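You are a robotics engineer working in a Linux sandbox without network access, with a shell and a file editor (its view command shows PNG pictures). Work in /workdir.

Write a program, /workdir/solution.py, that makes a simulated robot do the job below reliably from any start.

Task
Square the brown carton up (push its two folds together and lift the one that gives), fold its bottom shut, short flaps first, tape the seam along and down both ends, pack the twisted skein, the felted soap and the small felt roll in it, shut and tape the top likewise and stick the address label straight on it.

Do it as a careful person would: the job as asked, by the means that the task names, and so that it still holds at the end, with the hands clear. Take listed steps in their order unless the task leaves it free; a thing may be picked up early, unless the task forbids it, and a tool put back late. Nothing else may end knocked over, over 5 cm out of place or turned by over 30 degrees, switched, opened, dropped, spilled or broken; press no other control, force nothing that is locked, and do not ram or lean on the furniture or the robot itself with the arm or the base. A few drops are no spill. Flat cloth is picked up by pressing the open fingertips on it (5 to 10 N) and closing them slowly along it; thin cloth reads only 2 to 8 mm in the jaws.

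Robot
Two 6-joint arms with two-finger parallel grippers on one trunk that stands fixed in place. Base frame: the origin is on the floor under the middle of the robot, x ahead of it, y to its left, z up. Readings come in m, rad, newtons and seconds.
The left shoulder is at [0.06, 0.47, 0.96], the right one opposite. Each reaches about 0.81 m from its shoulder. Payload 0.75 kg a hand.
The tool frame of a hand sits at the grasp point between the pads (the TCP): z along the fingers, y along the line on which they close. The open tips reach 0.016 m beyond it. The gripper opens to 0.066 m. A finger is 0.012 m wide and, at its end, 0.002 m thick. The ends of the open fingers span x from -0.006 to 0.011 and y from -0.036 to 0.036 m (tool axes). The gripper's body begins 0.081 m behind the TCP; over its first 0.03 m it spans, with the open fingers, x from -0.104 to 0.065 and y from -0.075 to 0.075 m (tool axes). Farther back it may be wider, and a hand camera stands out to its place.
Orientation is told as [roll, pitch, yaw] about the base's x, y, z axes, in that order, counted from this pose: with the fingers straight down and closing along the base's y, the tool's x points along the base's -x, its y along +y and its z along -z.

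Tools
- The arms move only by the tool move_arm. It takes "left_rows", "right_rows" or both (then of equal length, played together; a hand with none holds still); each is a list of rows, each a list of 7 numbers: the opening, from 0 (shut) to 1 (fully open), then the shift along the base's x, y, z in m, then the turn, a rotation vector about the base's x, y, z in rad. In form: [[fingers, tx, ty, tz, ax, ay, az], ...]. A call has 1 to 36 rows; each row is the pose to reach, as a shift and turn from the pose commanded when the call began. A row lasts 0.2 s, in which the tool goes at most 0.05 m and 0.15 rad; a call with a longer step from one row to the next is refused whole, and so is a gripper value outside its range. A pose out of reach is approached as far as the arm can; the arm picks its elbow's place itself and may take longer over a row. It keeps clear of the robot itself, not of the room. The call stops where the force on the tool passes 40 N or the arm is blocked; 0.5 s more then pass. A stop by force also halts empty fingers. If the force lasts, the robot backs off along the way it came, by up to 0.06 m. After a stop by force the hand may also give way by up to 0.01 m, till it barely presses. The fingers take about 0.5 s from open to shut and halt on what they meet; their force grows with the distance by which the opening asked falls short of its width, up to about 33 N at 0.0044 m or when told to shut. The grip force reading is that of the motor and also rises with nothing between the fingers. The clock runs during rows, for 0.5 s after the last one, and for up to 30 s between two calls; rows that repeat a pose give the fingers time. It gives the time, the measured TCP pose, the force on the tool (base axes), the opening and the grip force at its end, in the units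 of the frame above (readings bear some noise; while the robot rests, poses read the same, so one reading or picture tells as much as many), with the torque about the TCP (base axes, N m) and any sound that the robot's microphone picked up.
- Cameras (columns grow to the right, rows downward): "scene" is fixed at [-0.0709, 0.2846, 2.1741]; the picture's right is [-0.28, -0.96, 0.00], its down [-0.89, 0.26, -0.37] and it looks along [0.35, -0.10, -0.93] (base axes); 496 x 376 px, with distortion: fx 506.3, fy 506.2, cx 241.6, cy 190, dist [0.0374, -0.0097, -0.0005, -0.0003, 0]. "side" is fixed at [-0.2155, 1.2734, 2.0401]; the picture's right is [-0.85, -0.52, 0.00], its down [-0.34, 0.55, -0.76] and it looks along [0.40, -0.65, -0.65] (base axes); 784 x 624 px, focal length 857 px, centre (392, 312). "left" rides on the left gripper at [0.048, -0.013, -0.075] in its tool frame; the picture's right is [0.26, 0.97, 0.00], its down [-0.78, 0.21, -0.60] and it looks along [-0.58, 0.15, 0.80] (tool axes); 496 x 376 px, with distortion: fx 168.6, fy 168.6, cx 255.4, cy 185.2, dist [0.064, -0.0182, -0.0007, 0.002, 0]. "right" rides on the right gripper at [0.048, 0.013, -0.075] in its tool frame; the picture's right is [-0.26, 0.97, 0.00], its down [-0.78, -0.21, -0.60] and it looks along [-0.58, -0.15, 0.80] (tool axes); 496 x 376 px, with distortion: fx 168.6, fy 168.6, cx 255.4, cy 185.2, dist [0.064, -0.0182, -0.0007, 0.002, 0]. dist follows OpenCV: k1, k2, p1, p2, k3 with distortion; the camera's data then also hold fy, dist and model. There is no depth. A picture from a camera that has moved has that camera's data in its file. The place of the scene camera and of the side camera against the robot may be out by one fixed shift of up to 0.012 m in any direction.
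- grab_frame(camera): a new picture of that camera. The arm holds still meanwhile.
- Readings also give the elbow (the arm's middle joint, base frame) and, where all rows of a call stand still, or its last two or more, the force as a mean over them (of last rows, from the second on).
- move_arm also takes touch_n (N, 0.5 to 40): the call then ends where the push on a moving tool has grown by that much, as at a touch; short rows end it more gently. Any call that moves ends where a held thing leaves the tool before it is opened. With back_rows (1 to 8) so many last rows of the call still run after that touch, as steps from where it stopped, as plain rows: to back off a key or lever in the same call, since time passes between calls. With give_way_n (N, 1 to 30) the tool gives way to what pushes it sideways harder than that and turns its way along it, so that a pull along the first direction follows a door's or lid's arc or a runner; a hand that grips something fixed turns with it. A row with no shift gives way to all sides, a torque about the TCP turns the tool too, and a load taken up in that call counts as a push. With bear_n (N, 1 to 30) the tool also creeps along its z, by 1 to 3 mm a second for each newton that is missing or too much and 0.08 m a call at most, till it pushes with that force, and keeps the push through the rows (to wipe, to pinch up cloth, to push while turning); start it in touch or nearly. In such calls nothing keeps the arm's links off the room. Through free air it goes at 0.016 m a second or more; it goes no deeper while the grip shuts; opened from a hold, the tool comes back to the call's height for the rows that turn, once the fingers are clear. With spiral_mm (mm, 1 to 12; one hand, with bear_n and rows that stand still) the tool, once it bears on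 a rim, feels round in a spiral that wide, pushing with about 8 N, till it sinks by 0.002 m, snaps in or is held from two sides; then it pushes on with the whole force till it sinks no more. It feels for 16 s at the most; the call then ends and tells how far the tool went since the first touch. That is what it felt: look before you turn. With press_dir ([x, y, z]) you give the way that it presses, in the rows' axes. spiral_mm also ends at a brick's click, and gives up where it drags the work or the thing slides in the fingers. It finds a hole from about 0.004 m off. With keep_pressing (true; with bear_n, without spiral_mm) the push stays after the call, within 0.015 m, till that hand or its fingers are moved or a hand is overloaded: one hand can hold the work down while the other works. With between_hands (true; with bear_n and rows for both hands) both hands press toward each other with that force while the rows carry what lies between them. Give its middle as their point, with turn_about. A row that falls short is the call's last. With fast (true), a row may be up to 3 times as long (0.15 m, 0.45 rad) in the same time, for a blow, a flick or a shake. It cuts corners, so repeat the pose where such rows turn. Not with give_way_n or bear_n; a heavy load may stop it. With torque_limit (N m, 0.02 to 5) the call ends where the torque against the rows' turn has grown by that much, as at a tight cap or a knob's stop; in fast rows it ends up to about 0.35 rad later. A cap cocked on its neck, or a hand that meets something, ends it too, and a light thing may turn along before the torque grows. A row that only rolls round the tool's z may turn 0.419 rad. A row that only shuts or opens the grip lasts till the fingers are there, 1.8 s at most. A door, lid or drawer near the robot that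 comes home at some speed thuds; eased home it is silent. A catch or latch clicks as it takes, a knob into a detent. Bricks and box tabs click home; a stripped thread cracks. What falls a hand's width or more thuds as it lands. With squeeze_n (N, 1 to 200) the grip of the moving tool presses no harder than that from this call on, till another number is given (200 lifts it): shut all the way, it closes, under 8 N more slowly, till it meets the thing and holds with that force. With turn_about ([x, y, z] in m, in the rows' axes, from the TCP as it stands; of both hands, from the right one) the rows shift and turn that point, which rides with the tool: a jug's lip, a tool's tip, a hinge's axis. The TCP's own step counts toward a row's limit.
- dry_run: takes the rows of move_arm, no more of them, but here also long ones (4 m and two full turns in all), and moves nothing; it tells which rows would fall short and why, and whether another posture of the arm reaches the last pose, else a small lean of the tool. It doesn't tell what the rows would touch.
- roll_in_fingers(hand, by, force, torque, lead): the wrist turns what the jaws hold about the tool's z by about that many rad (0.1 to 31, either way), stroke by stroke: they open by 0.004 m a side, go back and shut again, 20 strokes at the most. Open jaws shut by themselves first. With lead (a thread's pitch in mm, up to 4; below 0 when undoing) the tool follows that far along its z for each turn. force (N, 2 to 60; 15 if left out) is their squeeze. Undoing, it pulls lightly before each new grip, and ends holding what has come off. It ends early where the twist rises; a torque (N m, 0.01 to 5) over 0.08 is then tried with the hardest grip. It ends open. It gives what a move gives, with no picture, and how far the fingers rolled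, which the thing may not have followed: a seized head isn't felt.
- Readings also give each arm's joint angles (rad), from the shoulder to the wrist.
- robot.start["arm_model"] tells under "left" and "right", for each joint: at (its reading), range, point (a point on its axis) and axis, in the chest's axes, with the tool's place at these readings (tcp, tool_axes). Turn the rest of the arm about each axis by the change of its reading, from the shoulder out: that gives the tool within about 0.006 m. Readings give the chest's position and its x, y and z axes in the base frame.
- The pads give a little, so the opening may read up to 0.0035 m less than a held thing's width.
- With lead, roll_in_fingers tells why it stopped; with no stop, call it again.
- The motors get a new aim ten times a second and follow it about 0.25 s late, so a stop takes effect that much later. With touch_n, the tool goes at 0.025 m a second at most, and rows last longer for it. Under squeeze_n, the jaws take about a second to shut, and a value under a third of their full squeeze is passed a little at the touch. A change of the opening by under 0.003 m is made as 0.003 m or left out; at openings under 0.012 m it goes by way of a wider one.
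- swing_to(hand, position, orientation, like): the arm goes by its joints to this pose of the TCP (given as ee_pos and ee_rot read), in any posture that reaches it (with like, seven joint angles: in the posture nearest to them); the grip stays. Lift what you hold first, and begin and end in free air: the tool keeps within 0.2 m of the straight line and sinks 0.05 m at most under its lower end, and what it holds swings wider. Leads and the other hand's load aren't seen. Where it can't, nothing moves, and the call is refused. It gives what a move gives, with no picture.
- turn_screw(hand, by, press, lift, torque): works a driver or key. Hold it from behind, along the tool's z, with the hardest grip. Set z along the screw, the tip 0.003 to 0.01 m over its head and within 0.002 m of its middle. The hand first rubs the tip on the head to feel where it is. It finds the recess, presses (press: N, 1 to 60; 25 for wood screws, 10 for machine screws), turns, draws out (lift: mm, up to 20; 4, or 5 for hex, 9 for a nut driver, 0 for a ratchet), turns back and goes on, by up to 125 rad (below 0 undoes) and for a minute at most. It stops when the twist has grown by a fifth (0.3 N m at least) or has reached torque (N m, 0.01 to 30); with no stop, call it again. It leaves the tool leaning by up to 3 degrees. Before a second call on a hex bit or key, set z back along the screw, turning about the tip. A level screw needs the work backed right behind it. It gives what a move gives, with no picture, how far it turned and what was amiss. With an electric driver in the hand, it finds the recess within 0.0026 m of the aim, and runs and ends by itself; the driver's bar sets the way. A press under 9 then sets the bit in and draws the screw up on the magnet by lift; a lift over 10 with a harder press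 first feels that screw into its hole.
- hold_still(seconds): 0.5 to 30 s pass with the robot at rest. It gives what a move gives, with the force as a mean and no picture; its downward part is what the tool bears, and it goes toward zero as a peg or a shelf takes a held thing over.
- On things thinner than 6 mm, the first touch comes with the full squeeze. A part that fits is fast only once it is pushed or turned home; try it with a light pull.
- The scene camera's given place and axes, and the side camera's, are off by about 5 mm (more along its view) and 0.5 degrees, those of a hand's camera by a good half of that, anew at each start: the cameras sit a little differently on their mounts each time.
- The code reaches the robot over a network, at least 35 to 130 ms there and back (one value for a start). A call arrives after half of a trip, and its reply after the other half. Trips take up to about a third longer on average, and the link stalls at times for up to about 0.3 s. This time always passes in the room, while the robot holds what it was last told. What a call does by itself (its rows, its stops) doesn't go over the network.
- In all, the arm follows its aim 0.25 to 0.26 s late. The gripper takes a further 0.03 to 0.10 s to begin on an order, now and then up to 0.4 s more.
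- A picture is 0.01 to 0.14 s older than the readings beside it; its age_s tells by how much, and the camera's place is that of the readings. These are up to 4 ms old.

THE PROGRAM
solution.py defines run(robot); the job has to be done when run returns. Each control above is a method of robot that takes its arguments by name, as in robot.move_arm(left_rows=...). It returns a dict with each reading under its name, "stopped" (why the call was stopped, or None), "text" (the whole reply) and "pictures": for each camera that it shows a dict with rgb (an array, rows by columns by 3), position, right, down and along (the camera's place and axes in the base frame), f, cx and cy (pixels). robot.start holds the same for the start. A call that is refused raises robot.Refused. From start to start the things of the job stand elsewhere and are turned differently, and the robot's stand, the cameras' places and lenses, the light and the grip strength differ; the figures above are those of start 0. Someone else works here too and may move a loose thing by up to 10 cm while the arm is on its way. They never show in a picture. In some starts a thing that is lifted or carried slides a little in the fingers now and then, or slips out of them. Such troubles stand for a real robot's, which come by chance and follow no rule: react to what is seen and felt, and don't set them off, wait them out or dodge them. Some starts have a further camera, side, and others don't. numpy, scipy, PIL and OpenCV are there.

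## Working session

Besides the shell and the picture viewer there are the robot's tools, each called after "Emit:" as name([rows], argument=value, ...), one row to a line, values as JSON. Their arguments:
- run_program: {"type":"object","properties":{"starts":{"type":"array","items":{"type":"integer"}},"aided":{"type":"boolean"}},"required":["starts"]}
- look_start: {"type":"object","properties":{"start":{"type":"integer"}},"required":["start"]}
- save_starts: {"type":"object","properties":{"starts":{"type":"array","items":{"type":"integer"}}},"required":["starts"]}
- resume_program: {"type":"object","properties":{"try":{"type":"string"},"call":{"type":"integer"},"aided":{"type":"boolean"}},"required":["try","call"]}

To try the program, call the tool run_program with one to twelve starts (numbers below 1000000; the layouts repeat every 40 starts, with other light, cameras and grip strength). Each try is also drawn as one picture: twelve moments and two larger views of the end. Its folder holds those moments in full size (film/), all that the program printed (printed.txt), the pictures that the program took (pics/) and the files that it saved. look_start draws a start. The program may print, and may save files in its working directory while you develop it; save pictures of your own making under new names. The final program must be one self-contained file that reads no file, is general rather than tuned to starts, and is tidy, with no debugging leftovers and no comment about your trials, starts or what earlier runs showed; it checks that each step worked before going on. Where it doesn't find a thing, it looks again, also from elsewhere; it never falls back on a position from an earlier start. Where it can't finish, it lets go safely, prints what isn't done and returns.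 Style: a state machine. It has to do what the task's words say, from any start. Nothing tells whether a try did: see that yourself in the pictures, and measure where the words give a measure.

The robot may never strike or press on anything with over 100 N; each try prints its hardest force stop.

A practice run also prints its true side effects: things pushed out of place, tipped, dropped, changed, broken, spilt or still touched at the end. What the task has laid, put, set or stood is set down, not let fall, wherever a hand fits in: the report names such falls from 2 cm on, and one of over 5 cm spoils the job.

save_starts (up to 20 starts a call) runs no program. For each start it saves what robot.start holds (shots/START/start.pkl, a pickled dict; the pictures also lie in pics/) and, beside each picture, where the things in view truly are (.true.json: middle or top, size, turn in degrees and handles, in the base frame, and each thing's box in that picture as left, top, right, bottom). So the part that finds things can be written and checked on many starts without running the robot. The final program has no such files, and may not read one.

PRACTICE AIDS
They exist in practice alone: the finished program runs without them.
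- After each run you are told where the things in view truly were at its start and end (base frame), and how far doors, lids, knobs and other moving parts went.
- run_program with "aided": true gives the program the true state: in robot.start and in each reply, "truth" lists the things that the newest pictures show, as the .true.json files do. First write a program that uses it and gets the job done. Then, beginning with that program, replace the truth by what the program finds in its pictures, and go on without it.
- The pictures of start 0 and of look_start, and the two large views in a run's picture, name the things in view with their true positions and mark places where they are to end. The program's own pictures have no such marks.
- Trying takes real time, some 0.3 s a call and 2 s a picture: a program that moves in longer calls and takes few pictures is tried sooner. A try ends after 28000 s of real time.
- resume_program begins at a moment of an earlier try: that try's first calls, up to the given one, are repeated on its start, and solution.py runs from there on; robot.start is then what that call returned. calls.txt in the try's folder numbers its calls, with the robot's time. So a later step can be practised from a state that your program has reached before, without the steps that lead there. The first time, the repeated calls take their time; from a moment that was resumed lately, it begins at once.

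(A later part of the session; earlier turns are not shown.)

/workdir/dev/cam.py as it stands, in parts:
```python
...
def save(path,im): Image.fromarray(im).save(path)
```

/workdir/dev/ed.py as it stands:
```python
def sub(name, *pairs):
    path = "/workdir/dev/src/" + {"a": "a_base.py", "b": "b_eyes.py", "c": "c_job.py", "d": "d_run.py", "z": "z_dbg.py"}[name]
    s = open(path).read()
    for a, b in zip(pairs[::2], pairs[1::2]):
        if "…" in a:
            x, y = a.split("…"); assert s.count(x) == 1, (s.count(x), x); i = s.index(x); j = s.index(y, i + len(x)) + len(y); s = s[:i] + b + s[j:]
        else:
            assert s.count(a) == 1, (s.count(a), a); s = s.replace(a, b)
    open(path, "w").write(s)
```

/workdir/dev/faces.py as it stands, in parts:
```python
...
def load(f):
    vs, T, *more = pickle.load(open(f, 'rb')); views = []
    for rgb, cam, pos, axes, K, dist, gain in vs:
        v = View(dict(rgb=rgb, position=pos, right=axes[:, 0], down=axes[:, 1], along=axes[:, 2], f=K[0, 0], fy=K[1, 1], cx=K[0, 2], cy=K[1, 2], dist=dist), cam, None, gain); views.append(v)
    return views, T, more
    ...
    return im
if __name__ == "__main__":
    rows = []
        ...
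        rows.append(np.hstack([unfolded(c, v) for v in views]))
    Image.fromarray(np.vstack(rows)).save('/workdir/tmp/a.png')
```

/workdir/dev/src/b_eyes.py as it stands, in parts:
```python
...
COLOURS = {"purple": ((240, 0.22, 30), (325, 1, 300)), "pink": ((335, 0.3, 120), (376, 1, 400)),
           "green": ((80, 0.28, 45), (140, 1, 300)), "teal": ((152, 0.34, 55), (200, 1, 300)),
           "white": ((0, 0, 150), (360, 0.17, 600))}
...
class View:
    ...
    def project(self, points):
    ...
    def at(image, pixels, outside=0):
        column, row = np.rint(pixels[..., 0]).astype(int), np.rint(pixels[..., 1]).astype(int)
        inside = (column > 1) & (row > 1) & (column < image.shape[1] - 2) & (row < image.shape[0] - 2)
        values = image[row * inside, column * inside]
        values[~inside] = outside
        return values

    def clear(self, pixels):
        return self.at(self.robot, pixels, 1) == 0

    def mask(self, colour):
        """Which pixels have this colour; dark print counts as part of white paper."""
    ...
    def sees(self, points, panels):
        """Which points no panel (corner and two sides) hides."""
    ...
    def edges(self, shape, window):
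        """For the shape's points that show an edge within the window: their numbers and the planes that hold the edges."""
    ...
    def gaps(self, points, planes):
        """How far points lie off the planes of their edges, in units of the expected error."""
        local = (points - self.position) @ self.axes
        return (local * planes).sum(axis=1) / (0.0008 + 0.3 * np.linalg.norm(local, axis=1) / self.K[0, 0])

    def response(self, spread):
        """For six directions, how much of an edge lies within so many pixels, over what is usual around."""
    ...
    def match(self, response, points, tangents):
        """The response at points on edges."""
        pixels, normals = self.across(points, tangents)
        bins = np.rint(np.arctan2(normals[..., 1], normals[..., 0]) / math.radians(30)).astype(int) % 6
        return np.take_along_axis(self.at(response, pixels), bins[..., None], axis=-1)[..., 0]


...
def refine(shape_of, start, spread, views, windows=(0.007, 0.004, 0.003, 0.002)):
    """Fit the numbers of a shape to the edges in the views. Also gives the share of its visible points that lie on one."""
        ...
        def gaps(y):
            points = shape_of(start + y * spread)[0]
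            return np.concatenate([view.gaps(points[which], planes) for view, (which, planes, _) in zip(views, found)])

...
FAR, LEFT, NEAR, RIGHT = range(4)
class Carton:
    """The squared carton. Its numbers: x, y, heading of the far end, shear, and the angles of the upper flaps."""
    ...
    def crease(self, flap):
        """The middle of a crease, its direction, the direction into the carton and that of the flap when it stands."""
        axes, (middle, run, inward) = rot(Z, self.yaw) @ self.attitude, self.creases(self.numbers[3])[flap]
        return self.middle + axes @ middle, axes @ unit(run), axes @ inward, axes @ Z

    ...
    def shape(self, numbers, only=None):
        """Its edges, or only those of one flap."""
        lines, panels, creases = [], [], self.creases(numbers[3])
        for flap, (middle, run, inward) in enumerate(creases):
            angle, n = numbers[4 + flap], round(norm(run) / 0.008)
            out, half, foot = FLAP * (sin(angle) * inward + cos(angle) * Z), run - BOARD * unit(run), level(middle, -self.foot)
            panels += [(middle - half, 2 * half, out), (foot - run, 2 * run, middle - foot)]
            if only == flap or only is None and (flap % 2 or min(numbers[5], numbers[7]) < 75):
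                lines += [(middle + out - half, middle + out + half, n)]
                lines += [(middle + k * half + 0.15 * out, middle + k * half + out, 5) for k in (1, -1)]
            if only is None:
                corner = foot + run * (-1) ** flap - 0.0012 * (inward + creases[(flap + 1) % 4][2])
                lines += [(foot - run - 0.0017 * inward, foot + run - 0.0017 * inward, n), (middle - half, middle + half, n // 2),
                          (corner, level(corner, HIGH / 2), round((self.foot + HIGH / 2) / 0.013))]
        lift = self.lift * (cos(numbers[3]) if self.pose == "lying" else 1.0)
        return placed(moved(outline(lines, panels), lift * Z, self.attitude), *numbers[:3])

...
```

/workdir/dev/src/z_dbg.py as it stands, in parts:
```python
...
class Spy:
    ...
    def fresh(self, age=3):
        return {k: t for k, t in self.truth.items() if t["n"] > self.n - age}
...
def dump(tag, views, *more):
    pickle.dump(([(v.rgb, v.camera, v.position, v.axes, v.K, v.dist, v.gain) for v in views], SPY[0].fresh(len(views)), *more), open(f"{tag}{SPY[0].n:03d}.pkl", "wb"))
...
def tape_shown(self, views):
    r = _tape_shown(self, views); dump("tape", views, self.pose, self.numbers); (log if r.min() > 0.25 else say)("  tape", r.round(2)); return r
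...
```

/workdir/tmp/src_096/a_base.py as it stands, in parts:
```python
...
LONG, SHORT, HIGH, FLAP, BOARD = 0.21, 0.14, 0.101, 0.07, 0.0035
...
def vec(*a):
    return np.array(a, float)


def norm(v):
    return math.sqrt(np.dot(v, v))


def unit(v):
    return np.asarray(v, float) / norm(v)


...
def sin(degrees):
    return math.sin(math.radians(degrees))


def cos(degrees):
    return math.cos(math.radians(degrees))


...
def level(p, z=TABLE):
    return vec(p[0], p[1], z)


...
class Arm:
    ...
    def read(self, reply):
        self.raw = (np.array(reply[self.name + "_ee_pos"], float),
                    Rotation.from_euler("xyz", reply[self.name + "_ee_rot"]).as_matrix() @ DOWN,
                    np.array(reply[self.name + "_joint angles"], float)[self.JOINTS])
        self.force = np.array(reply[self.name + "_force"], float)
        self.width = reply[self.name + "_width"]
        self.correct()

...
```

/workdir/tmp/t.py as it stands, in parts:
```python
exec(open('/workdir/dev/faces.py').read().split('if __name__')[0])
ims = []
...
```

```bash
cd /workdir; cat dev/off.py; cat > tmp/f1.py <<'E'
exec(open('/workdir/dev/faces.py').read().split('if __name__')[0])
import glob
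from multiprocessing import Pool
ANG = np.arange(-100, 141, 4.0)
def truth(c, T):
    out = []
    for f in range(4):
        m = c.crease(f)[0]
        t = min((t for n, t in T.items() if n.endswith("flap")), key=lambda t: norm(m - t["pivot"]), default=None)
        out.append((np.nan, np.nan) if not t or norm(m - t["pivot"]) > 0.045 else (t["now"], norm(m - t["pivot"])))
    return np.array(out)
def one(f):
    try: views, T, more = load(f)
    except Exception as e: return None
    if len(more) != 5 or more[0] == "lying" or more[0] not in Carton.POSES: return None
    c = Carton(more[0], 0, 0, 0); c.numbers = more[-1].copy()
    if len(c.numbers) != 8: return None
    t = truth(c, T)
    return f, more, t
if __name__ == "__main__":
    with Pool(2) as p: R = [r for r in p.map(one, sorted(glob.glob('/workdir/runs/*/fit*.pkl'))) if r]
    pickle.dump(R, open('/workdir/tmp/fitset.pkl', 'wb'))
    print(len(R), sum(np.isfinite(r[2]).all() for r in R))
    for f, more, t in R:
        if np.nanmax(np.abs(t[:, 0] - more[-1][4:]), initial=0) > 15 or np.nanmax(t[:, 1], initial=0) > 0.012: print(f[14:-4].replace('start',''), more[0][:3], more[2], np.array(more[3]).astype(int), more[1][4:].round().astype(int), more[-1][4:].round().astype(int), t[:, 0].round(), int(np.nanmax(t[:, 1]) * 1000))
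E
python3 tmp/f1.py | sed 's/  */ /g' | cut -c1-130 | tail -70
```

```text
import sys, pickle, time, glob
sys.path.insert(0, '/workdir/dev')
exec(open('/workdir/dev/src/a_base.py').read()); exec(open('/workdir/dev/src/b_eyes.py').read())
import lay
from PIL import Image
np.set_printoptions(precision=1, suppress=True, linewidth=200)
class Fake:
    def __init__(self, start): self.start = start
def survey(s):
    start, log = pickle.load(open(f'/workdir/runs/060_start{s}/survey.pkl', 'rb'))
    h = Hands(Fake(start)); e = Eyes(h); views = []
    for cam, r in log:
        a = {'left': h.L, 'right': h.R}.get(cam)
        if a:
            a.read(start); p0, R0, _ = a.raw; c0 = start['pictures'][cam]; c = r['pictures'][cam]
            A = lambda c: np.column_stack([c[k] for k in ("right", "down", "along")])
            R = Rotation.from_matrix(A(c) @ A(c0).T @ R0).as_matrix(); p = c['position'] - R @ R0.T @ (c0['position'] - p0)
            a.raw = p, R, max(a.postures(p, R)[0], key=lambda q: q[4])
        views.append(View(r['pictures'][cam], cam, {'left': h.L, 'right': h.R}.get(cam)))
    truth = {t['name']: t for _, r in log for t in r['truth']}
    return h, e, views, {**lay.things(s), **truth}
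def calibrated(s):
    h, e, views, T = survey(s)
    h.L.offset, h.L.shift, h.R.offset, h.R.shift, e.mounts = pickle.load(open(f'/workdir/tmp/cal{s}.pkl', 'rb'))
    for v in views: v.place(e.mounts[v.camera])
    e.balance(views, (*T['brown carton']['centre'][:2], T['brown carton']['yaw']))
    return h, e, views, T
098_5/fit157 bot 0.03 [24 24 24 24] [67 1 0 -6] [65 1 0 -6] [ 1. -1. 0. -4.] 2
098_5/fit193 bot 0.03 [ 0 24 0 24] [107 1 100 -6] [108 -4 99 2] [108. -1. 2. -1.] 5
098_5/fit197 bot 0.13 [ 0 24 0 24] [107 1 100 -6] [105 -3 98 2] [108. -1. 2. -1.] 4
098_5/fit207 bot 0.03 [96 96 96 96] [105 -3 98 2] [182 0 1 0] [108. -1. 2. -1.] 2
098_5/fit211 bot 0.012 [0 0 0 0] [182 0 1 0] [180 -2 0 1] [108. -1. 2. -1.] 3
098_5/fit221 bot 0.03 [24 24 24 24] [182 0 1 -6] [180 2 3 -6] [107. -1. 2. -4.] 5
098_5/fit230 bot 0.03 [ 0 24 0 24] [180 2 100 -6] [181 -4 99 7] [106. -1. 2. -1.] 9
098_5/fit234 bot 0.13 [ 0 24 0 24] [180 2 100 -6] [181 -3 99 3] [106. -1. 2. -1.] 3
098_5/fit244 bot 0.03 [96 96 96 96] [181 -3 99 3] [182 -2 2 0] [106. -1. 1. -1.] 2
098_5/fit248 bot 0.012 [0 0 0 0] [182 -2 2 0] [180 -1 0 1] [106. -1. 1. -1.] 4
098_5/fit258 bot 0.03 [24 24 24 24] [182 -2 2 -6] [179 0 6 -3] [105. -1. 1. -4.] 2
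098_5/fit267 bot 0.03 [ 0 24 0 24] [179 0 100 -3] [181 -4 98 5] [104. -1. 6. -1.] 12
098_5/fit271 bot 0.13 [ 0 24 0 24] [179 0 100 -3] [180 -3 98 3] [104. -1. 6. -1.] 4
098_5/fit275 bot 0.2 [ 0 24 0 24] [179 0 100 -3] [181 -3 99 2] [104. -1. 6. -1.] 2
098_5/fit308 bot 0.03 [ 0 24 0 24] [102 2 100 -4] [104 -1 99 1] [102. -1. 6. -1.] 6
098_5/fit312 bot 0.13 [ 0 24 0 24] [102 2 100 -4] [98 -2 99 1] [102. -1. 6. -1.] 4
098_5/fit322 bot 0.03 [96 96 96 96] [98 -2 99 1] [ 5 -3 5 1] [102. -1. 6. -1.] 1
098_5/fit326 bot 0.012 [0 0 0 0] [ 5 -3 5 1] [ 6 -1 6 0] [102. -1. 6. -1.] 3
098_5/fit336 bot 0.03 [24 24 24 24] [ 5 -3 5 -6] [ 9 -15 -3 -14] [nan nan 6. nan] 26
098_5/fit363 bot 0.03 [24 24 24 24] [99 -1 5 -6] [ 91 -8 7 -22] [ nan 111. -1. -5.] 33
098_5/fit431 bot 0.03 [ 0 48 0 48] [90 94 90 91] [89 75 91 58] [100. 90. 90. 90.] 2
098_5/fit523 bot 0.03 [24 24 24 24] [86 80 90 80] [88 76 90 58] [100. 90. 90. 90.] 2
098_5/fit532 bot 0.13 [0 0 0 0] [88 76 90 58] [88 78 87 56] [100. 90. 90. 90.] 1
098_5/fit545 bot 0.03 [24 24 24 24] [88 76 90 58] [63 75 91 54] [100. 90. 90. 90.] 2
098_5/fit554 bot 0.13 [0 0 0 0] [63 75 91 54] [63 78 86 54] [100. 90. 90. 90.] 2
098_5/fit567 bot 0.03 [24 24 24 24] [63 75 91 54] [ 54 103 87 80] [100. 90. 90. 90.] 3
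098_5/fit576 bot 0.13 [0 0 0 0] [ 54 103 87 80] [ 54 101 87 78] [100. 90. 90. 90.] 2
098_5/fit589 bot 0.03 [24 24 24 24] [ 54 103 87 80] [62 76 91 80] [100. 90. 90. 90.] 2
098_6/fit105 bot 0.03 [48 24 24 24] [ 92 15 -23 -14] [53 0 -2 0] [ 1. -1. 0. -1.] 9
098_6/fit109 bot 0.012 [0 0 0 0] [53 0 -2 0] [53 2 -1 -1] [ 1. -1. 0. -1.] 7
098_6/fit119 bot 0.03 [24 24 24 24] [53 0 -2 -6] [52 4 4 -8] [ 1. -1. 0. -4.] 3
098_6/fit156 bot 0.03 [ 0 24 0 24] [ 99 2 100 -7] [ 99 5 101 -5] [106. -1. 2. -1.] 18
098_6/fit160 bot 0.13 [ 0 24 0 24] [ 99 2 100 -7] [101 2 98 -4] [106. -1. 2. -1.] 3
098_6/fit164 bot 0.2 [ 0 24 0 24] [ 99 2 100 -7] [102 7 99 -3] [106. -1. 2. -1.] 8
098_6/fit174 bot 0.03 [96 96 96 96] [102 7 99 -3] [ 8 -1 2 -1] [105. -1. 2. -1.] 4
098_6/fit178 bot 0.012 [0 0 0 0] [ 8 -1 2 -1] [ 7 1 7 -3] [105. -1. 2. -1.] 4
098_6/fit188 bot 0.03 [24 24 24 24] [ 8 -1 2 -6] [3 1 0 8] [nan -1. 2. nan] 36
098_6/fit224 bot 0.03 [ 0 24 0 24] [104 3 100 -5] [107 2 97 -2] [110. -1. 2. -1.] 4
098_6/fit228 bot 0.13 [ 0 24 0 24] [104 3 100 -5] [105 6 100 -7] [109. -1. 2. -1.] 9
098_6/fit232 bot 0.2 [ 0 24 0 24] [104 3 100 -5] [106 -1 100 0] [109. -1. 2. -1.] 5
098_6/fit242 bot 0.03 [96 96 96 96] [106 -1 100 0] [11 -1 2 0] [109. -1. 2. -1.] 4
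098_6/fit246 bot 0.012 [0 0 0 0] [11 -1 2 0] [10 -2 1 1] [109. -1. 2. -1.] 10
098_6/fit256 bot 0.03 [24 24 24 24] [11 -1 2 -6] [ 8 -5 11 -12] [ nan -1. nan 107.] 38
098_6/fit260 bot 0.13 [24 24 24 24] [11 -1 2 -6] [ 10 -16 -2 -8] [107. -1. 1. -2.] 19
098_6/fit264 bot 0.2 [24 24 24 24] [11 -1 2 -6] [15 2 2 -8] [107. -1. 1. -2.] 11
098_6/fit291 bot 0.03 [24 24 24 24] [112 2 0 -6] [111 3 -3 -5] [-4. nan nan nan] 40
098_6/fit300 bot 0.03 [ 0 24 0 24] [106 2 100 -12] [108 8 98 -3] [112. -1. 2. -1.] 9
098_6/fit304 bot 0.13 [ 0 24 0 24] [106 2 100 -12] [107 5 98 -5] [112. -1. 2. -1.] 6
098_6/fit308 bot 0.2 [ 0 24 0 24] [106 2 100 -12] [111 4 98 -3] [112. -1. 2. -1.] 6
098_6/fit422 bot 0.03 [ 0 48 0 48] [90 93 90 91] [86 74 88 58] [100. 90. 90. 90.] 5
098_6/fit433 bot 0.03 [ 0 24 0 24] [90 90 90 90] [90 90 90 89] [100. 90. 90. 90.] 26
098_6/fit437 bot 0.13 [ 0 24 0 24] [90 90 90 90] [90 89 90 89] [100. 90. 90. 90.] 29
098_6/fit441 bot 0.2 [ 0 24 0 24] [90 90 90 90] [90 87 90 88] [100. 90. 90. 90.] 29
098_6/fit461 bot 0.03 [96 96 96 96] [90 87 90 88] [12 32 86 53] [100. 90. 90. 90.] 5
098_6/fit472 bot 0.13 [ 0 24 0 24] [90 90 90 90] [90 90 90 90] [100. 90. 90. 90.] 26
098_6/fit476 bot 0.2 [ 0 24 0 24] [90 90 90 90] [90 88 90 88] [100. 90. 90. 90.] 26
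098_6/fit500 bot 0.03 [96 96 96 96] [90 88 90 88] [14 63 88 55] [100. 90. 90. 90.] 8
098_6/fit507 bot 0.03 [ 0 24 0 24] [90 90 90 90] [90 78 90 96] [100. 90. 90. 90.] 27
098_6/fit515 bot 0.2 [ 0 24 0 24] [90 90 90 90] [90 86 90 84] [100. 90. 90. 90.] 20
098_6/fit525 bot 0.03 [96 96 96 96] [90 90 90 90] [14 32 87 58] [100. 90. 90. 90.] 7
098_6/fit532 bot 0.03 [ 0 24 0 24] [90 90 90 90] [90 93 90 92] [100. 90. 90. 90.] 32
098_6/fit536 bot 0.13 [ 0 24 0 24] [90 90 90 90] [90 88 90 89] [100. 90. 90. 90.] 28
098_6/fit540 bot 0.2 [ 0 24 0 24] [90 90 90 90] [90 88 90 88] [100. 90. 90. 90.] 28
098_6/fit555 bot 0.03 [96 96 96 96] [90 88 90 88] [87 67 87 56] [100. 90. 90. 90.] 6
098_6/fit559 bot 0.13 [96 96 96 96] [90 88 90 88] [ 85 181 6 57] [100. 90. 90. 90.] 7
098_6/fit566 bot 0.03 [ 0 24 0 24] [90 90 90 90] [90 89 90 87] [100. 90. 90. 90.] 19
098_6/fit570 bot 0.13 [ 0 24 0 24] [90 90 90 90] [90 90 90 88] [100. 90. 90. 90.] 26
098_6/fit574 bot 0.2 [ 0 24 0 24] [90 90 90 90] [90 89 90 86] [100. 90. 90. 90.] 22
099_5/fit264 bot 0.03 [ 0 48 0 48] [90 94 90 91] [90 73 90 55] [95. 90. 90. 90.] 2
099_5/fit277 bot 0.13 [0 0 0 0] [90 90 90 90] [90 90 90 92] [95. 90. 90. 90.] 15
```

```bash
cd /workdir; cat > dev/ov.py <<'E'
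"""ov.py dumps: overlay of fitted carton on the views"""
exec(open('/workdir/dev/faces.py').read().split('if __name__')[0])
def overlay(views, c, numbers, raw=False):
    ims = []
    for v in views:
        pts, tg, panels = c.shape(numbers); px = v.project(pts); seen = v.sees(pts, panels)
        lo, hi = np.clip(px.min(0) - 15, 0, None), np.minimum(px.max(0) + 15, v.rgb.shape[1::-1]); mid = (lo + hi) / 2; size = max(hi - lo); k = 440 / size
        M = np.array([[k, 0, 220 - k * mid[0]], [0, k, 220 - k * mid[1]]]); im = cv2.warpAffine(v.rgb, M, (440, 440), flags=cv2.INTER_CUBIC)
        if not raw:
            for p in px[seen]: cv2.circle(im, tuple(int(round(x)) for x in M @ (*p, 1)), 1, (0, 255, 255), -1)
        ims.append(im[::-1, ::-1] if v.camera != "scene" else im)
    return np.hstack(ims)
if __name__ == "__main__":
    rows = []
    for f in sys.argv[1:]:
        a, b = f.split('/'); f = f"/workdir/runs/{a.replace('_', '_start')}/fit{b}.pkl"
        views, T, more = load(f); c = Carton(more[0], 0, 0, 0); rows.append(overlay(views, c, more[-1]))
    Image.fromarray(np.vstack(rows)).save('/workdir/tmp/a.png')
E
python3 dev/ov.py 098_6/174 098_6/188 098_6/433
```

```text
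(no output)
```

View /workdir/tmp/a.png

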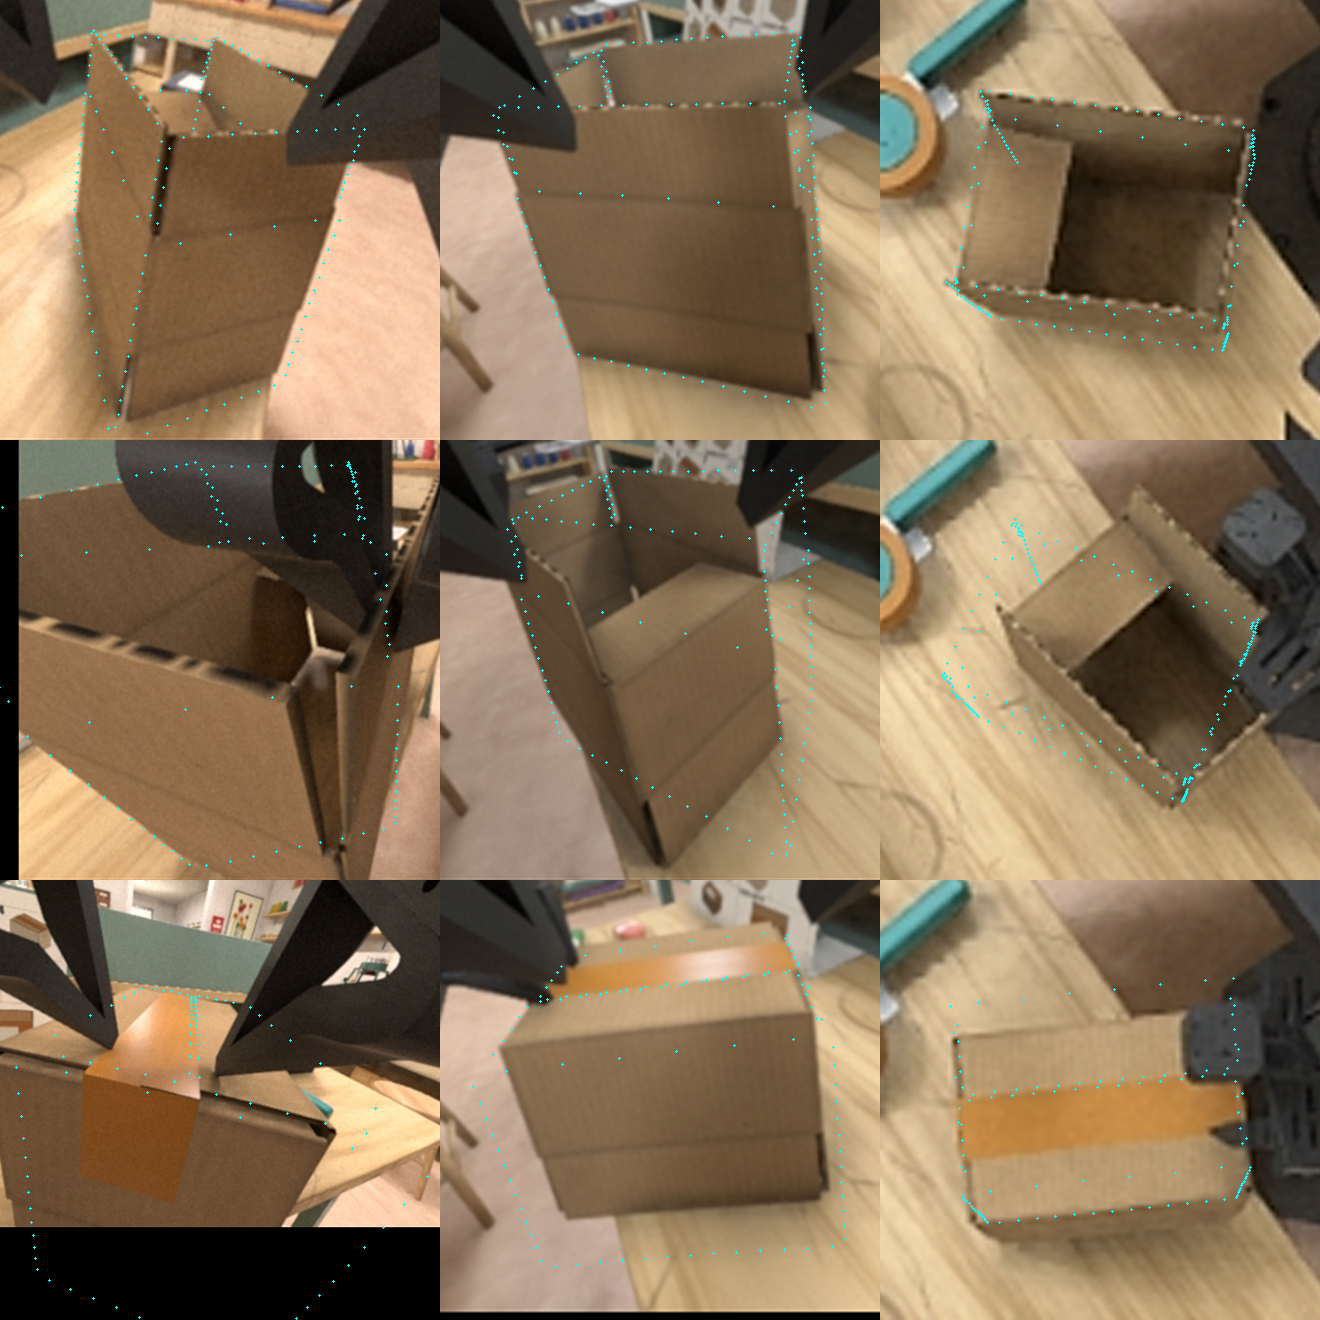

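```bash
cd /workdir; cat > dev/fitlib.py <<'E'
exec(open('/workdir/dev/faces.py').read().split('if __name__')[0])
from multiprocessing import Pool
class A: pass
def loadf(f):
    views, T, more = load(f)
    for v in views: v.arm = A if v.camera != "scene" else None
    return views, T, more
def true_numbers(pose, T, guess):
    names = dict(zip((FAR, LEFT, NEAR, RIGHT), ("right bottom", "back bottom", "left bottom", "front bottom") if pose == "bottom up" else ("left top", "back top", "right top", "front top")))
    ts = [T.get(f"brown carton {names[k]} flap") for k in range(4)]
    if not all(ts): return None
    c = Carton(pose, 0, 0, 0)
    def res(x):
        c.numbers[:4] = x; return np.concatenate([c.crease(k)[0] - ts[k]["pivot"] for k in range(4)])
    r = least_squares(res, guess[:4], x_scale=(0.01, 0.01, 5, 5))
    return np.r_[r.x, [t["now"] for t in ts]] if np.abs(r.fun).max() < 0.012 else None
def taped(views, c):
    s = c.tape_shown(views)[:7]; return (s > 0.3).sum() >= 3
E
cat > tmp/f1.py <<'E'
exec(open('/workdir/dev/fitlib.py').read())
def one(f):
    try: views, T, more = loadf(f)
    except Exception as e: return None
    if len(more) != 5 or more[0] == "lying" or more[0] not in Carton.POSES or len(more[-1]) != 8: return None
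    t = true_numbers(more[0], T, more[-1])
    if t is None: return f, more, None, None
    c = Carton(more[0], 0, 0, 0); c.numbers = t
    return f, more, t, bool(more[0] != "on end" and min(t[5], t[7]) > 70 and taped(views, c))
if __name__ == "__main__":
    with Pool(2) as p: R = [r for r in p.map(one, sorted(glob.glob('/workdir/runs/*/fit*.pkl'))) if r]
    print(len(R), [r[0][14:-4] for r in R if r[2] is None][:40])
    R = [r for r in R if r[2] is not None]; pickle.dump(R, open('/workdir/tmp/fitset.pkl', 'wb'))
    print(len(R), collections.Counter((r[1][0], r[3], tuple((r[2][4:] > 45) * 1 - (r[2][4:] < -20))) for r in R))
    print(collections.Counter(r[0].split('/')[3][4:] for r in R))
E
python3 tmp/f1.py | sed 's/np.int64//g'
```

```text
333 ['084_start0/fit188', '084_start0/fit192', '084_start0/fit201', '084_start0/fit210', '084_start0/fit219', '098_start2/fit345', '098_start2/fit360', '098_start4/fit310', '098_start4/fit324', '098_start6/fit092']
323 Counter({('bottom up', False, ((1), (0), (0), (0))): 108, ('bottom up', False, ((0), (0), (0), (0))): 52, ('bottom up', True, ((1), (1), (1), (1))): 46, ('bottom up', False, ((1), (0), (1), (0))): 21, ('upright', False, ((0), (-1), (0), (-1))): 17, ('upright', False, ((0), (0), (0), (0))): 16, ('upright', False, ((1), (0), (0), (0))): 16, ('bottom up', False, ((1), (1), (1), (1))): 15, ('bottom up', False, ((1), (0), (1), (1))): 7, ('bottom up', False, ((0), (0), (1), (-1))): 6, ('upright', True, ((1), (1), (1), (1))): 6, ('on end', False, ((0), (0), (0), (0))): 4, ('upright', False, ((1), (0), (1), (0))): 4, ('upright', False, ((1), (1), (1), (1))): 3, ('upright', False, ((1), (0), (1), (1))): 2})
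Counter({'start6': 66, 'start5': 64, 'start2': 59, 'start0': 46, 'start4': 37, 'start22': 25, 'start3': 16, 'start1': 7, 'start10': 1, 'start18': 1, 'start21': 1})
```

```bash
cd /workdir; cat > tmp/e.py <<'E'
exec(open('dev/ed.py').read())
sub("b", '''        """Its edges, or only those of one flap."""
        lines, panels, creases = [], [], self.creases(numbers[3])…lines += [(middle + k * half + 0.15 * out, middle + k * half + out, 5) for k in (1, -1)]
''', '''        """Its edges, but for a shut seam, which tape may hide; or only the free edge of one flap."""
        lines, panels, creases, shut = [], [], self.creases(numbers[3]), min(numbers[5], numbers[7]) > 75
        for flap, (middle, run, inward) in enumerate(creases):
            angle, n = numbers[4 + flap], round(norm(run) / 0.008)
            out, half, foot = FLAP * (sin(angle) * inward + cos(angle) * Z), run - BOARD * unit(run), level(middle, -self.foot)
            panels += [(middle - half, 2 * half, out), (foot - run, 2 * run, middle - foot)]
            if only == flap or only is None and not shut:
                lines += [(middle + out - half, middle + out + half, n)]
            if only is None and (flap % 2 or not shut):
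                lines += [(middle + k * half + 0.15 * out, middle + k * half + out, 5) for k in (1, -1)]
''', "(middle - half, middle + half, n // 2),", "(middle - half, middle + half, n if angle > 45 else n // 2),")
E
python3 tmp/e.py
cat > tmp/f2.py <<'E'
exec(open('/workdir/dev/fitlib.py').read())
R = pickle.load(open('/workdir/tmp/fitset.pkl', 'rb'))
ANG = np.arange(-100, 141, 4.0)
def measures(c, n, views):
    pts, tg, panels = shape = c.shape(n); out = []
    for v in views:
        which, planes, total = v.edges(shape, 0.002); good = (np.abs(v.gaps(pts[which], planes)) < 1.5).sum()
        seen = v.sees(pts, panels) & v.clear(v.project(pts))
        out.append([total, good] + [v.match(v.response(s), pts, tg)[seen].sum() for s in (0, 1, 2)])
    return np.array(out)
def one(r):
    f, more, t, tp = r; views, T, _ = loadf(f); c = Carton(more[0], 0, 0, 0); c.numbers = t.copy()
    ref = refine(c.shape, t, (0.02, 0.02, 8, 10) + (8,) * 4, views, (0.005, 0.003, 0.002))[0]
    rng = np.random.default_rng(len(f) + int(f[-7:-4])); wrong = []
    for _ in range(3):
        s = t + np.r_[rng.normal(0, 0.025, 2), rng.normal(0, 14), np.zeros(5)]
        s = refine(c.shape, s, (0.02, 0.02, 8, 15) + (1,) * 4, views, (0.012, 0.008))[0]
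        s = refine(c.shape, s, (0.02, 0.02, 8, 10) + (8,) * 4, views, (0.005, 0.003, 0.002))[0]
        wrong.append((s, measures(c, s, views)))
    scans = np.zeros((4, len(ANG), 3, 4))
    for flap in range(4):
        for i, a in enumerate(ANG):
            n = ref.copy(); n[4:] = t[4:]; n[4 + flap] = a; pts, tg, panels = c.shape(n, flap)
            for j, v in enumerate(views):
                seen = v.sees(pts, panels) & v.clear(v.project(pts))
                scans[flap, i, j] = [seen.sum()] + [v.match(v.response(s), pts, tg)[seen].sum() for s in (0, 1, 2)]
    return ref, measures(c, ref, views), wrong, scans
if __name__ == "__main__":
    with Pool(2) as p: pickle.dump(p.map(one, R), open('/workdir/tmp/f2.pkl', 'wb'))
E
export OMP_NUM_THREADS=1 OPENBLAS_NUM_THREADS=1; time python3 tmp/f2.py
cat > tmp/f3.py <<'E'
exec(open('/workdir/dev/fitlib.py').read()); np.set_printoptions(precision=2)
R = pickle.load(open('/workdir/tmp/fitset.pkl', 'rb')); F = pickle.load(open('/workdir/tmp/f2.pkl', 'rb')); ANG = np.arange(-100, 141, 4.0)
def dist(a, b): return norm(a[:2] - b[:2]) + 0.1 * abs(math.radians(a[2] - b[2]))
print("ref err", np.percentile([dist(f[0], r[2]) for r, f in zip(R, F)], (50, 90, 97, 100)) * 1000)
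G = [f[1] for f in F]; W = [m for f in F for s, m in f[2] if dist(s, f[0]) > 0.018]; print(len(G), len(W))
Q = {"share": lambda m: m[:, 1].sum() / (m[:, 0].sum() + 20), "scene share": lambda m: m[2, 1] / (m[2, 0] + 5)}
for s in range(3): Q[f"r{s}"] = lambda m, s=s: m[:, 2 + s].sum() / (m[:, 0].sum() + 20); Q[f"scene r{s}"] = lambda m, s=s: m[2, 2 + s] / (m[2, 0] + 5)
Q["mix"] = lambda m: (m[:2, 3].sum() + m[2, 2]) / (m[:, 0].sum() + 20)
for k, q in Q.items(): print(k, np.percentile(list(map(q, G)), (0, 1, 5, 20, 50)), np.percentile(list(map(q, W)), (50, 80, 95, 99, 100)), sum(q(m) > q(f[1]) for f in F for s, m in f[2] if dist(s, f[0]) > 0.018))
for sh, ss in ((0, 0), (1, 0), (2, 0), (1, 1), (2, 1)):
    for ws in (1, 2):
        out = []
        for tau in (0, 0.05, 0.1, 0.15, 0.2):
            bad = np.zeros(4, int)
            for r, f in zip(R, F):
                t, S = r[2], f[3]; sc = (S[:, :, :2, 1 + sh] - tau * S[:, :, :2, 0]).sum(2) + ws * (S[:, :, 2, 1 + ss] - tau * S[:, :, 2, 0])
                for k in range(4):
                    if r[3] or k % 2 == 0 and max(t[5], t[7]) > 45: continue
                    ok = (ANG >= (-90 if k % 2 else -30)) & (ANG <= (94 if k % 2 else 125))
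                    bad[k] += abs(ANG[ok][sc[k][ok].argmax()] - t[4 + k]) > 14
            out.append(bad)
        print(sh, ss, ws, *out)
E
python3 tmp/f3.py
```

```text
ref err [2.7  4.64 5.31 6.24]
323 808
share [0.65 0.69 0.72 0.78 0.82] [0.46 0.54 0.62 0.66 0.73] 0
scene share [0.63 0.7  0.76 0.83 0.88] [0.55 0.63 0.72 0.78 0.84] 3
r0 [0.16 0.19 0.22 0.25 0.28] [0.06 0.1  0.15 0.2  0.24] 0
scene r0 [0.18 0.22 0.25 0.31 0.36] [0.06 0.13 0.22 0.28 0.34] 2
r1 [0.24 0.3  0.33 0.37 0.4 ] [0.1  0.17 0.23 0.28 0.34] 0
scene r1 [0.27 0.32 0.35 0.39 0.43] [0.12 0.21 0.3  0.37 0.41] 2
r2 [0.27 0.3  0.33 0.38 0.4 ] [0.13 0.2  0.26 0.31 0.36] 0
scene r2 [0.29 0.31 0.33 0.36 0.41] [0.16 0.25 0.32 0.39 0.49] 2
mix [0.2  0.24 0.3  0.33 0.37] [0.08 0.14 0.2  0.25 0.28] 0
0 0 1 [39 50 37 29] [33 44 31 27] [33 44 29 29] [32 40 29 31] [30 37 27 28]
0 0 2 [41 30 34 32] [40 32 30 29] [39 29 27 28] [37 30 25 28] [33 32 25 26]
1 0 1 [38 27 29 17] [37 22 25 17] [32 20 23 17] [31 19 21 12] [28 15 22 14]
1 0 2 [36 22 19 18] [30 20 20 16] [28 18 17 16] [27 19 16 17] [24 17 16 15]
2 0 1 [39 22 28 16] [36 22 25 16] [37 21 25 16] [33 18 24 14] [27 15 24 14]
2 0 2 [39 20 22 20] [34 20 21 22] [32 19 20 20] [27 16 19 19] [25 15 18 18]
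1 1 1 [43 17 22 14] [38 14 19 13] [34 11 17 10] [32  9 15 12] [31  8 15 10]
1 1 2 [37 12 13 13] [34 10 14 11] [29  7 14 11] [27  8 14 10] [25  6 13  9]
2 1 1 [47 14 25 15] [41 12 25 14] [37 12 22  8] [34  9 19  7] [28  8 19 11]
2 1 2 [39 10 13 14] [30  9 13 13] [29  8 13 10] [27  7 14 13] [26  4 13 13]
real	3m38.530s
user	7m1.315s
sys	0m4.054s
```

```bash
cd /workdir; cat > tmp/f3.py <<'E'
exec(open('/workdir/dev/fitlib.py').read()); np.set_printoptions(precision=2)
R = pickle.load(open('/workdir/tmp/fitset.pkl', 'rb')); F = pickle.load(open('/workdir/tmp/f2.pkl', 'rb')); ANG = np.arange(-100, 141, 4.0)
C = collections.defaultdict(list); tau = 0.2
for r, f in zip(R, F):
    t, S = r[2], f[3]; sc = (S[:, :, :2, 2] - tau * S[:, :, :2, 0]).sum(2) + 2 * (S[:, :, 2, 2] - tau * S[:, :, 2, 0])
    for k in range(4):
        if r[3] or k % 2 == 0 and max(t[5], t[7]) > 45: continue
        ok = (ANG >= (-90 if k % 2 else -30)) & (ANG <= (94 if k % 2 else 125)); a = ANG[ok][sc[k][ok].argmax()]
        if abs(a - t[4 + k]) > 14: C[k, int(round(t[4 + k] / 15) * 15), int(round(a / 15) * 15)].append(r[0][14:-4].replace('start', '').replace('fit', ''))
for k in sorted(C): print(k, len(C[k]), *C[k][:3])
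E
python3 tmp/f3.py
```

```text
(0, 0, 105) 1 086_0/190
(0, 90, 15) 1 094_6/132
(0, 90, 105) 5 076_0/129 094_2/109 094_4/151
(0, 90, 120) 2 082_0/111 092_0/313
(0, 105, 0) 4 098_5/207 098_5/221 098_5/322
(0, 105, 15) 1 098_6/332
(0, 105, 75) 2 098_6/228 098_6/304
(0, 105, 90) 8 098_5/230 098_5/234 098_5/267
(0, 120, 30) 1 098_2/209
(1, 0, -60) 1 077_0/119
(1, 0, 90) 3 098_5/378 098_6/347 099_5/211
(1, 90, 0) 2 077_0/143 092_0/332
(2, 0, -30) 1 098_2/429
(2, 0, -15) 4 098_2/485 098_4/394 098_4/406
(2, 0, 30) 1 088_0/201
(2, 0, 60) 2 098_2/350 098_4/314
(2, 0, 75) 2 086_0/190 094_3/180
(2, 0, 90) 1 090_0/281
(2, 30, 15) 1 068_22/126
(2, 60, 15) 1 068_22/112
(3, -30, 15) 1 068_22/108
(3, 0, 15) 1 098_5/363
(3, 90, 0) 4 098_2/562 098_2/565 098_4/173
(3, 90, 15) 3 098_5/378 098_6/347 099_5/211
```

```bash
cd /workdir; python3 dev/ov.py 098_5/207 098_2/562 098_2/350
```

```text
(no output)
```

View /workdir/tmp/a.png

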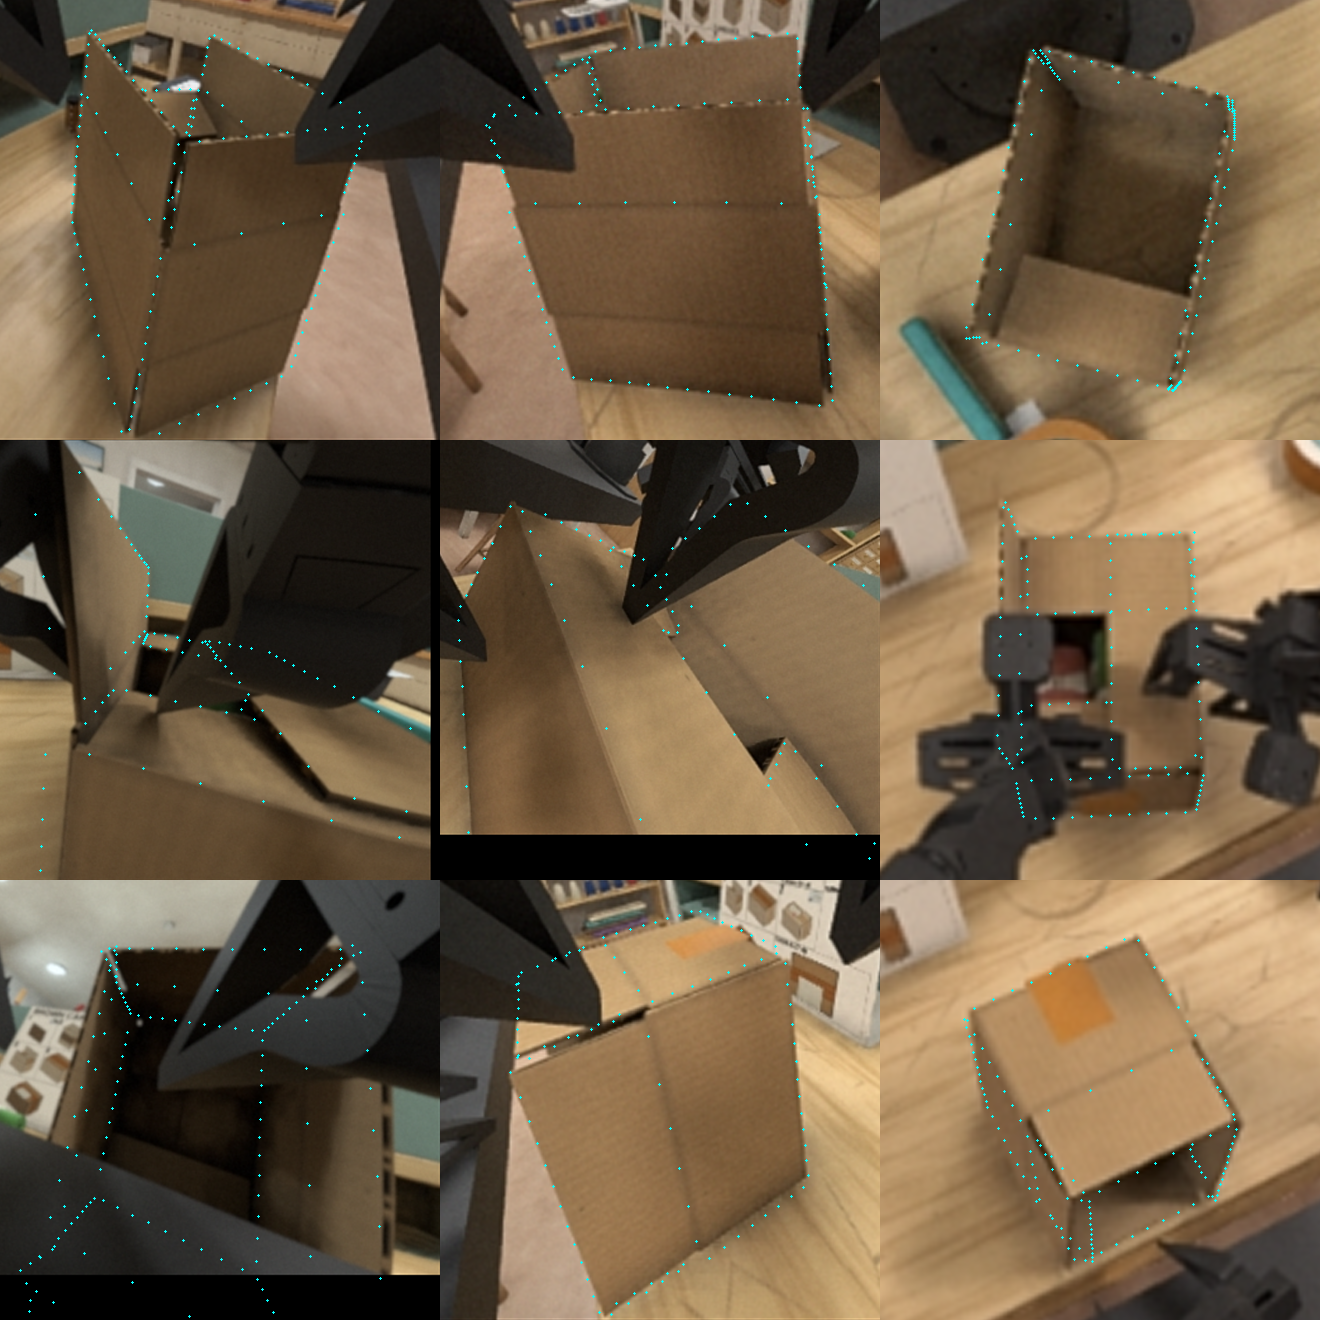

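```bash
cd /workdir; cat > tmp/e.py <<'E'
exec(open('dev/ed.py').read())
sub("b", '''    def shape(self, numbers, only=None):…            if only is None:
''', '''    def shape(self, numbers, flaps=range(4), walls=True):
        """The edges of these flaps and of the walls; not those of a shut seam, which tape may hide."""
        lines, panels, creases, shut = [], [], self.creases(numbers[3]), walls and min(numbers[5], numbers[7]) > 75
        for flap, (middle, run, inward) in enumerate(creases):
            angle, n = numbers[4 + flap], round(norm(run) / 0.008)
            out, half, foot = FLAP * (sin(angle) * inward + cos(angle) * Z), run - BOARD * unit(run), level(middle, -self.foot)
            panels += [(middle - half, 2 * half, out), (foot - run, 2 * run, middle - foot)]
            if flap in flaps and not shut:
                lines += [(middle + out - half, middle + out + half, n)]
            if flap in flaps and (flap % 2 or not shut):
                lines += [(middle + k * half + 0.15 * out, middle + k * half + out, 5) for k in (1, -1)]
            if walls:
''')
E
python3 tmp/e.py
cat > tmp/f2.py <<'E'
exec(open('/workdir/dev/fitlib.py').read())
R = pickle.load(open('/workdir/tmp/fitset.pkl', 'rb')); F = pickle.load(open('/workdir/tmp/f2.pkl', 'rb'))
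ANG = np.arange(-92, 125, 4.0); COLOURS["card"] = ((18, 0.25, 25), (46, 0.85, 260))
def one(a):
    (f, more, t, tp), (ref, *_) = a; views, T, _ = loadf(f); c = Carton(more[0], 0, 0, 0); c.numbers = t.copy()
    scans = np.zeros((4, len(ANG), 3, 8))
    if tp: return scans
    cards = [v.mask("card") for v in views]
    for flap in range(4):
        n = ref.copy(); n[4:] = t[4:]; pts, tg, panels = c.shape(n, set(range(4)) - {flap}); fresh, resp = [], []
        for v in views:
            s = int(np.clip(0.0035 * v.K[0, 0] / norm(v.position - c.crease(flap)[0]), 1, 4)); resp.append(v.response(s))
            seg = v.project(pts[:, None] + tg[:, None] * vec(-0.012, 0.012)[:, None])[v.sees(pts, panels)]; seg = seg[seg.min((1, 2)) > -900]
            fresh.append(cv2.polylines(1 - v.robot, np.rint(seg).astype(np.int32), False, 0, 2 * s + 2))
        for i, a in enumerate(ANG):
            n[4 + flap] = a; pts, tg, panels = c.shape(n, [flap], False); corner, u, w = panels[2 * flap]
            face = np.array([corner + x * u + y * w for x in np.linspace(0.1, 0.9, 6) for y in (0.3, 0.55, 0.8)])
            for j, v in enumerate(views):
                seen = v.sees(pts, panels) & (v.at(fresh[j], v.project(pts)) > 0); m = v.match(resp[j], pts, tg) * seen
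                px = v.project(face); vis = v.sees(face, panels) & v.clear(px); col = v.at(v.log, px)[vis]
                scans[flap, i, j] = seen[:-10].sum(), m[:-10].sum(), seen[-10:].sum(), m[-10:].sum(), vis.sum(), (v.at(cards[j], px) == 0)[vis].sum(), len(col) and (np.abs(col - np.median(col, 0)).max(1) > 0.25).sum(), 0
    return scans
if __name__ == "__main__":
    with Pool(2) as p: pickle.dump(p.map(one, list(zip(R, F))), open('/workdir/tmp/f4.pkl', 'wb'))
E
export OMP_NUM_THREADS=1 OPENBLAS_NUM_THREADS=1; time python3 tmp/f2.py
cat > tmp/f3.py <<'E'
exec(open('/workdir/dev/fitlib.py').read()); np.set_printoptions(precision=2)
R = pickle.load(open('/workdir/tmp/fitset.pkl', 'rb')); F = pickle.load(open('/workdir/tmp/f4.pkl', 'rb')); ANG = np.arange(-92, 125, 4.0)
def test(tau, ws, side, card, uni, prior=0):
    C = collections.defaultdict(list)
    for r, S in zip(R, F):
        t = r[2]; sc = (S[..., 1] - tau * S[..., 0] + side * (S[..., 3] - tau * S[..., 2]) - card * S[..., 5] - uni * S[..., 6]) @ vec(1, 1, ws)
        for k in range(4):
            if r[3] or k % 2 == 0 and max(t[5], t[7]) > 45 or r[1][0] == "on end": continue
            ok = (ANG >= (-90 if k % 2 else -30)) & (ANG <= (94 if k % 2 else 120)); a = ANG[ok][sc[k][ok].argmax()]
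            if abs(a - t[4 + k]) > 14 and min(a, t[4 + k]) < 82: C[k, int(round(t[4 + k] / 15) * 15), int(round(a / 15) * 15)].append(r[0][14:-4].replace('start', '').replace('fit', ''))
    return C
res = sorted((sum(map(len, test(*p).values())), p) for p in itertools.product((0.05, 0.15, 0.25), (1, 2), (0, 0.5, 1), (0, 0.2, 0.5), (0, 0.15, 0.4)))
print(res[:8]); print([r for r in res if r[1][3] == 0][:2], [r for r in res if r[1][4] == 0][:2], [r for r in res if r[1][4] == 0 == r[1][3]][:2])
C = test(*res[0][1])
for k in sorted(C): print(k, len(C[k]), *C[k][:3])
E
python3 tmp/f3.py
```

```text
[(10, (0.25, 2, 0.5, 0.2, 0)), (11, (0.25, 2, 0.5, 0.5, 0)), (12, (0.25, 2, 0.5, 0.2, 0.15)), (13, (0.25, 2, 0.5, 0, 0)), (13, (0.25, 2, 0.5, 0.5, 0.15)), (14, (0.25, 2, 0.5, 0, 0.15)), (14, (0.25, 2, 1, 0.5, 0)), (15, (0.15, 2, 1, 0.5, 0))]
[(13, (0.25, 2, 0.5, 0, 0)), (14, (0.25, 2, 0.5, 0, 0.15))] [(10, (0.25, 2, 0.5, 0.2, 0)), (11, (0.25, 2, 0.5, 0.5, 0))] [(13, (0.25, 2, 0.5, 0, 0)), (16, (0.25, 2, 1, 0, 0))]
(0, 15, 30) 1 094_6/108
(0, 90, 0) 1 094_2/100
(0, 90, 30) 1 098_2/136
(0, 105, 75) 1 098_5/230
(1, 0, 60) 2 098_5/378 099_5/211
(2, 0, -15) 2 098_4/406 098_4/420
(2, 105, 75) 1 094_6/141
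(3, 0, 15) 1 094_1/110
real	2m10.025s
user	4m1.879s
sys	0m2.984s
```

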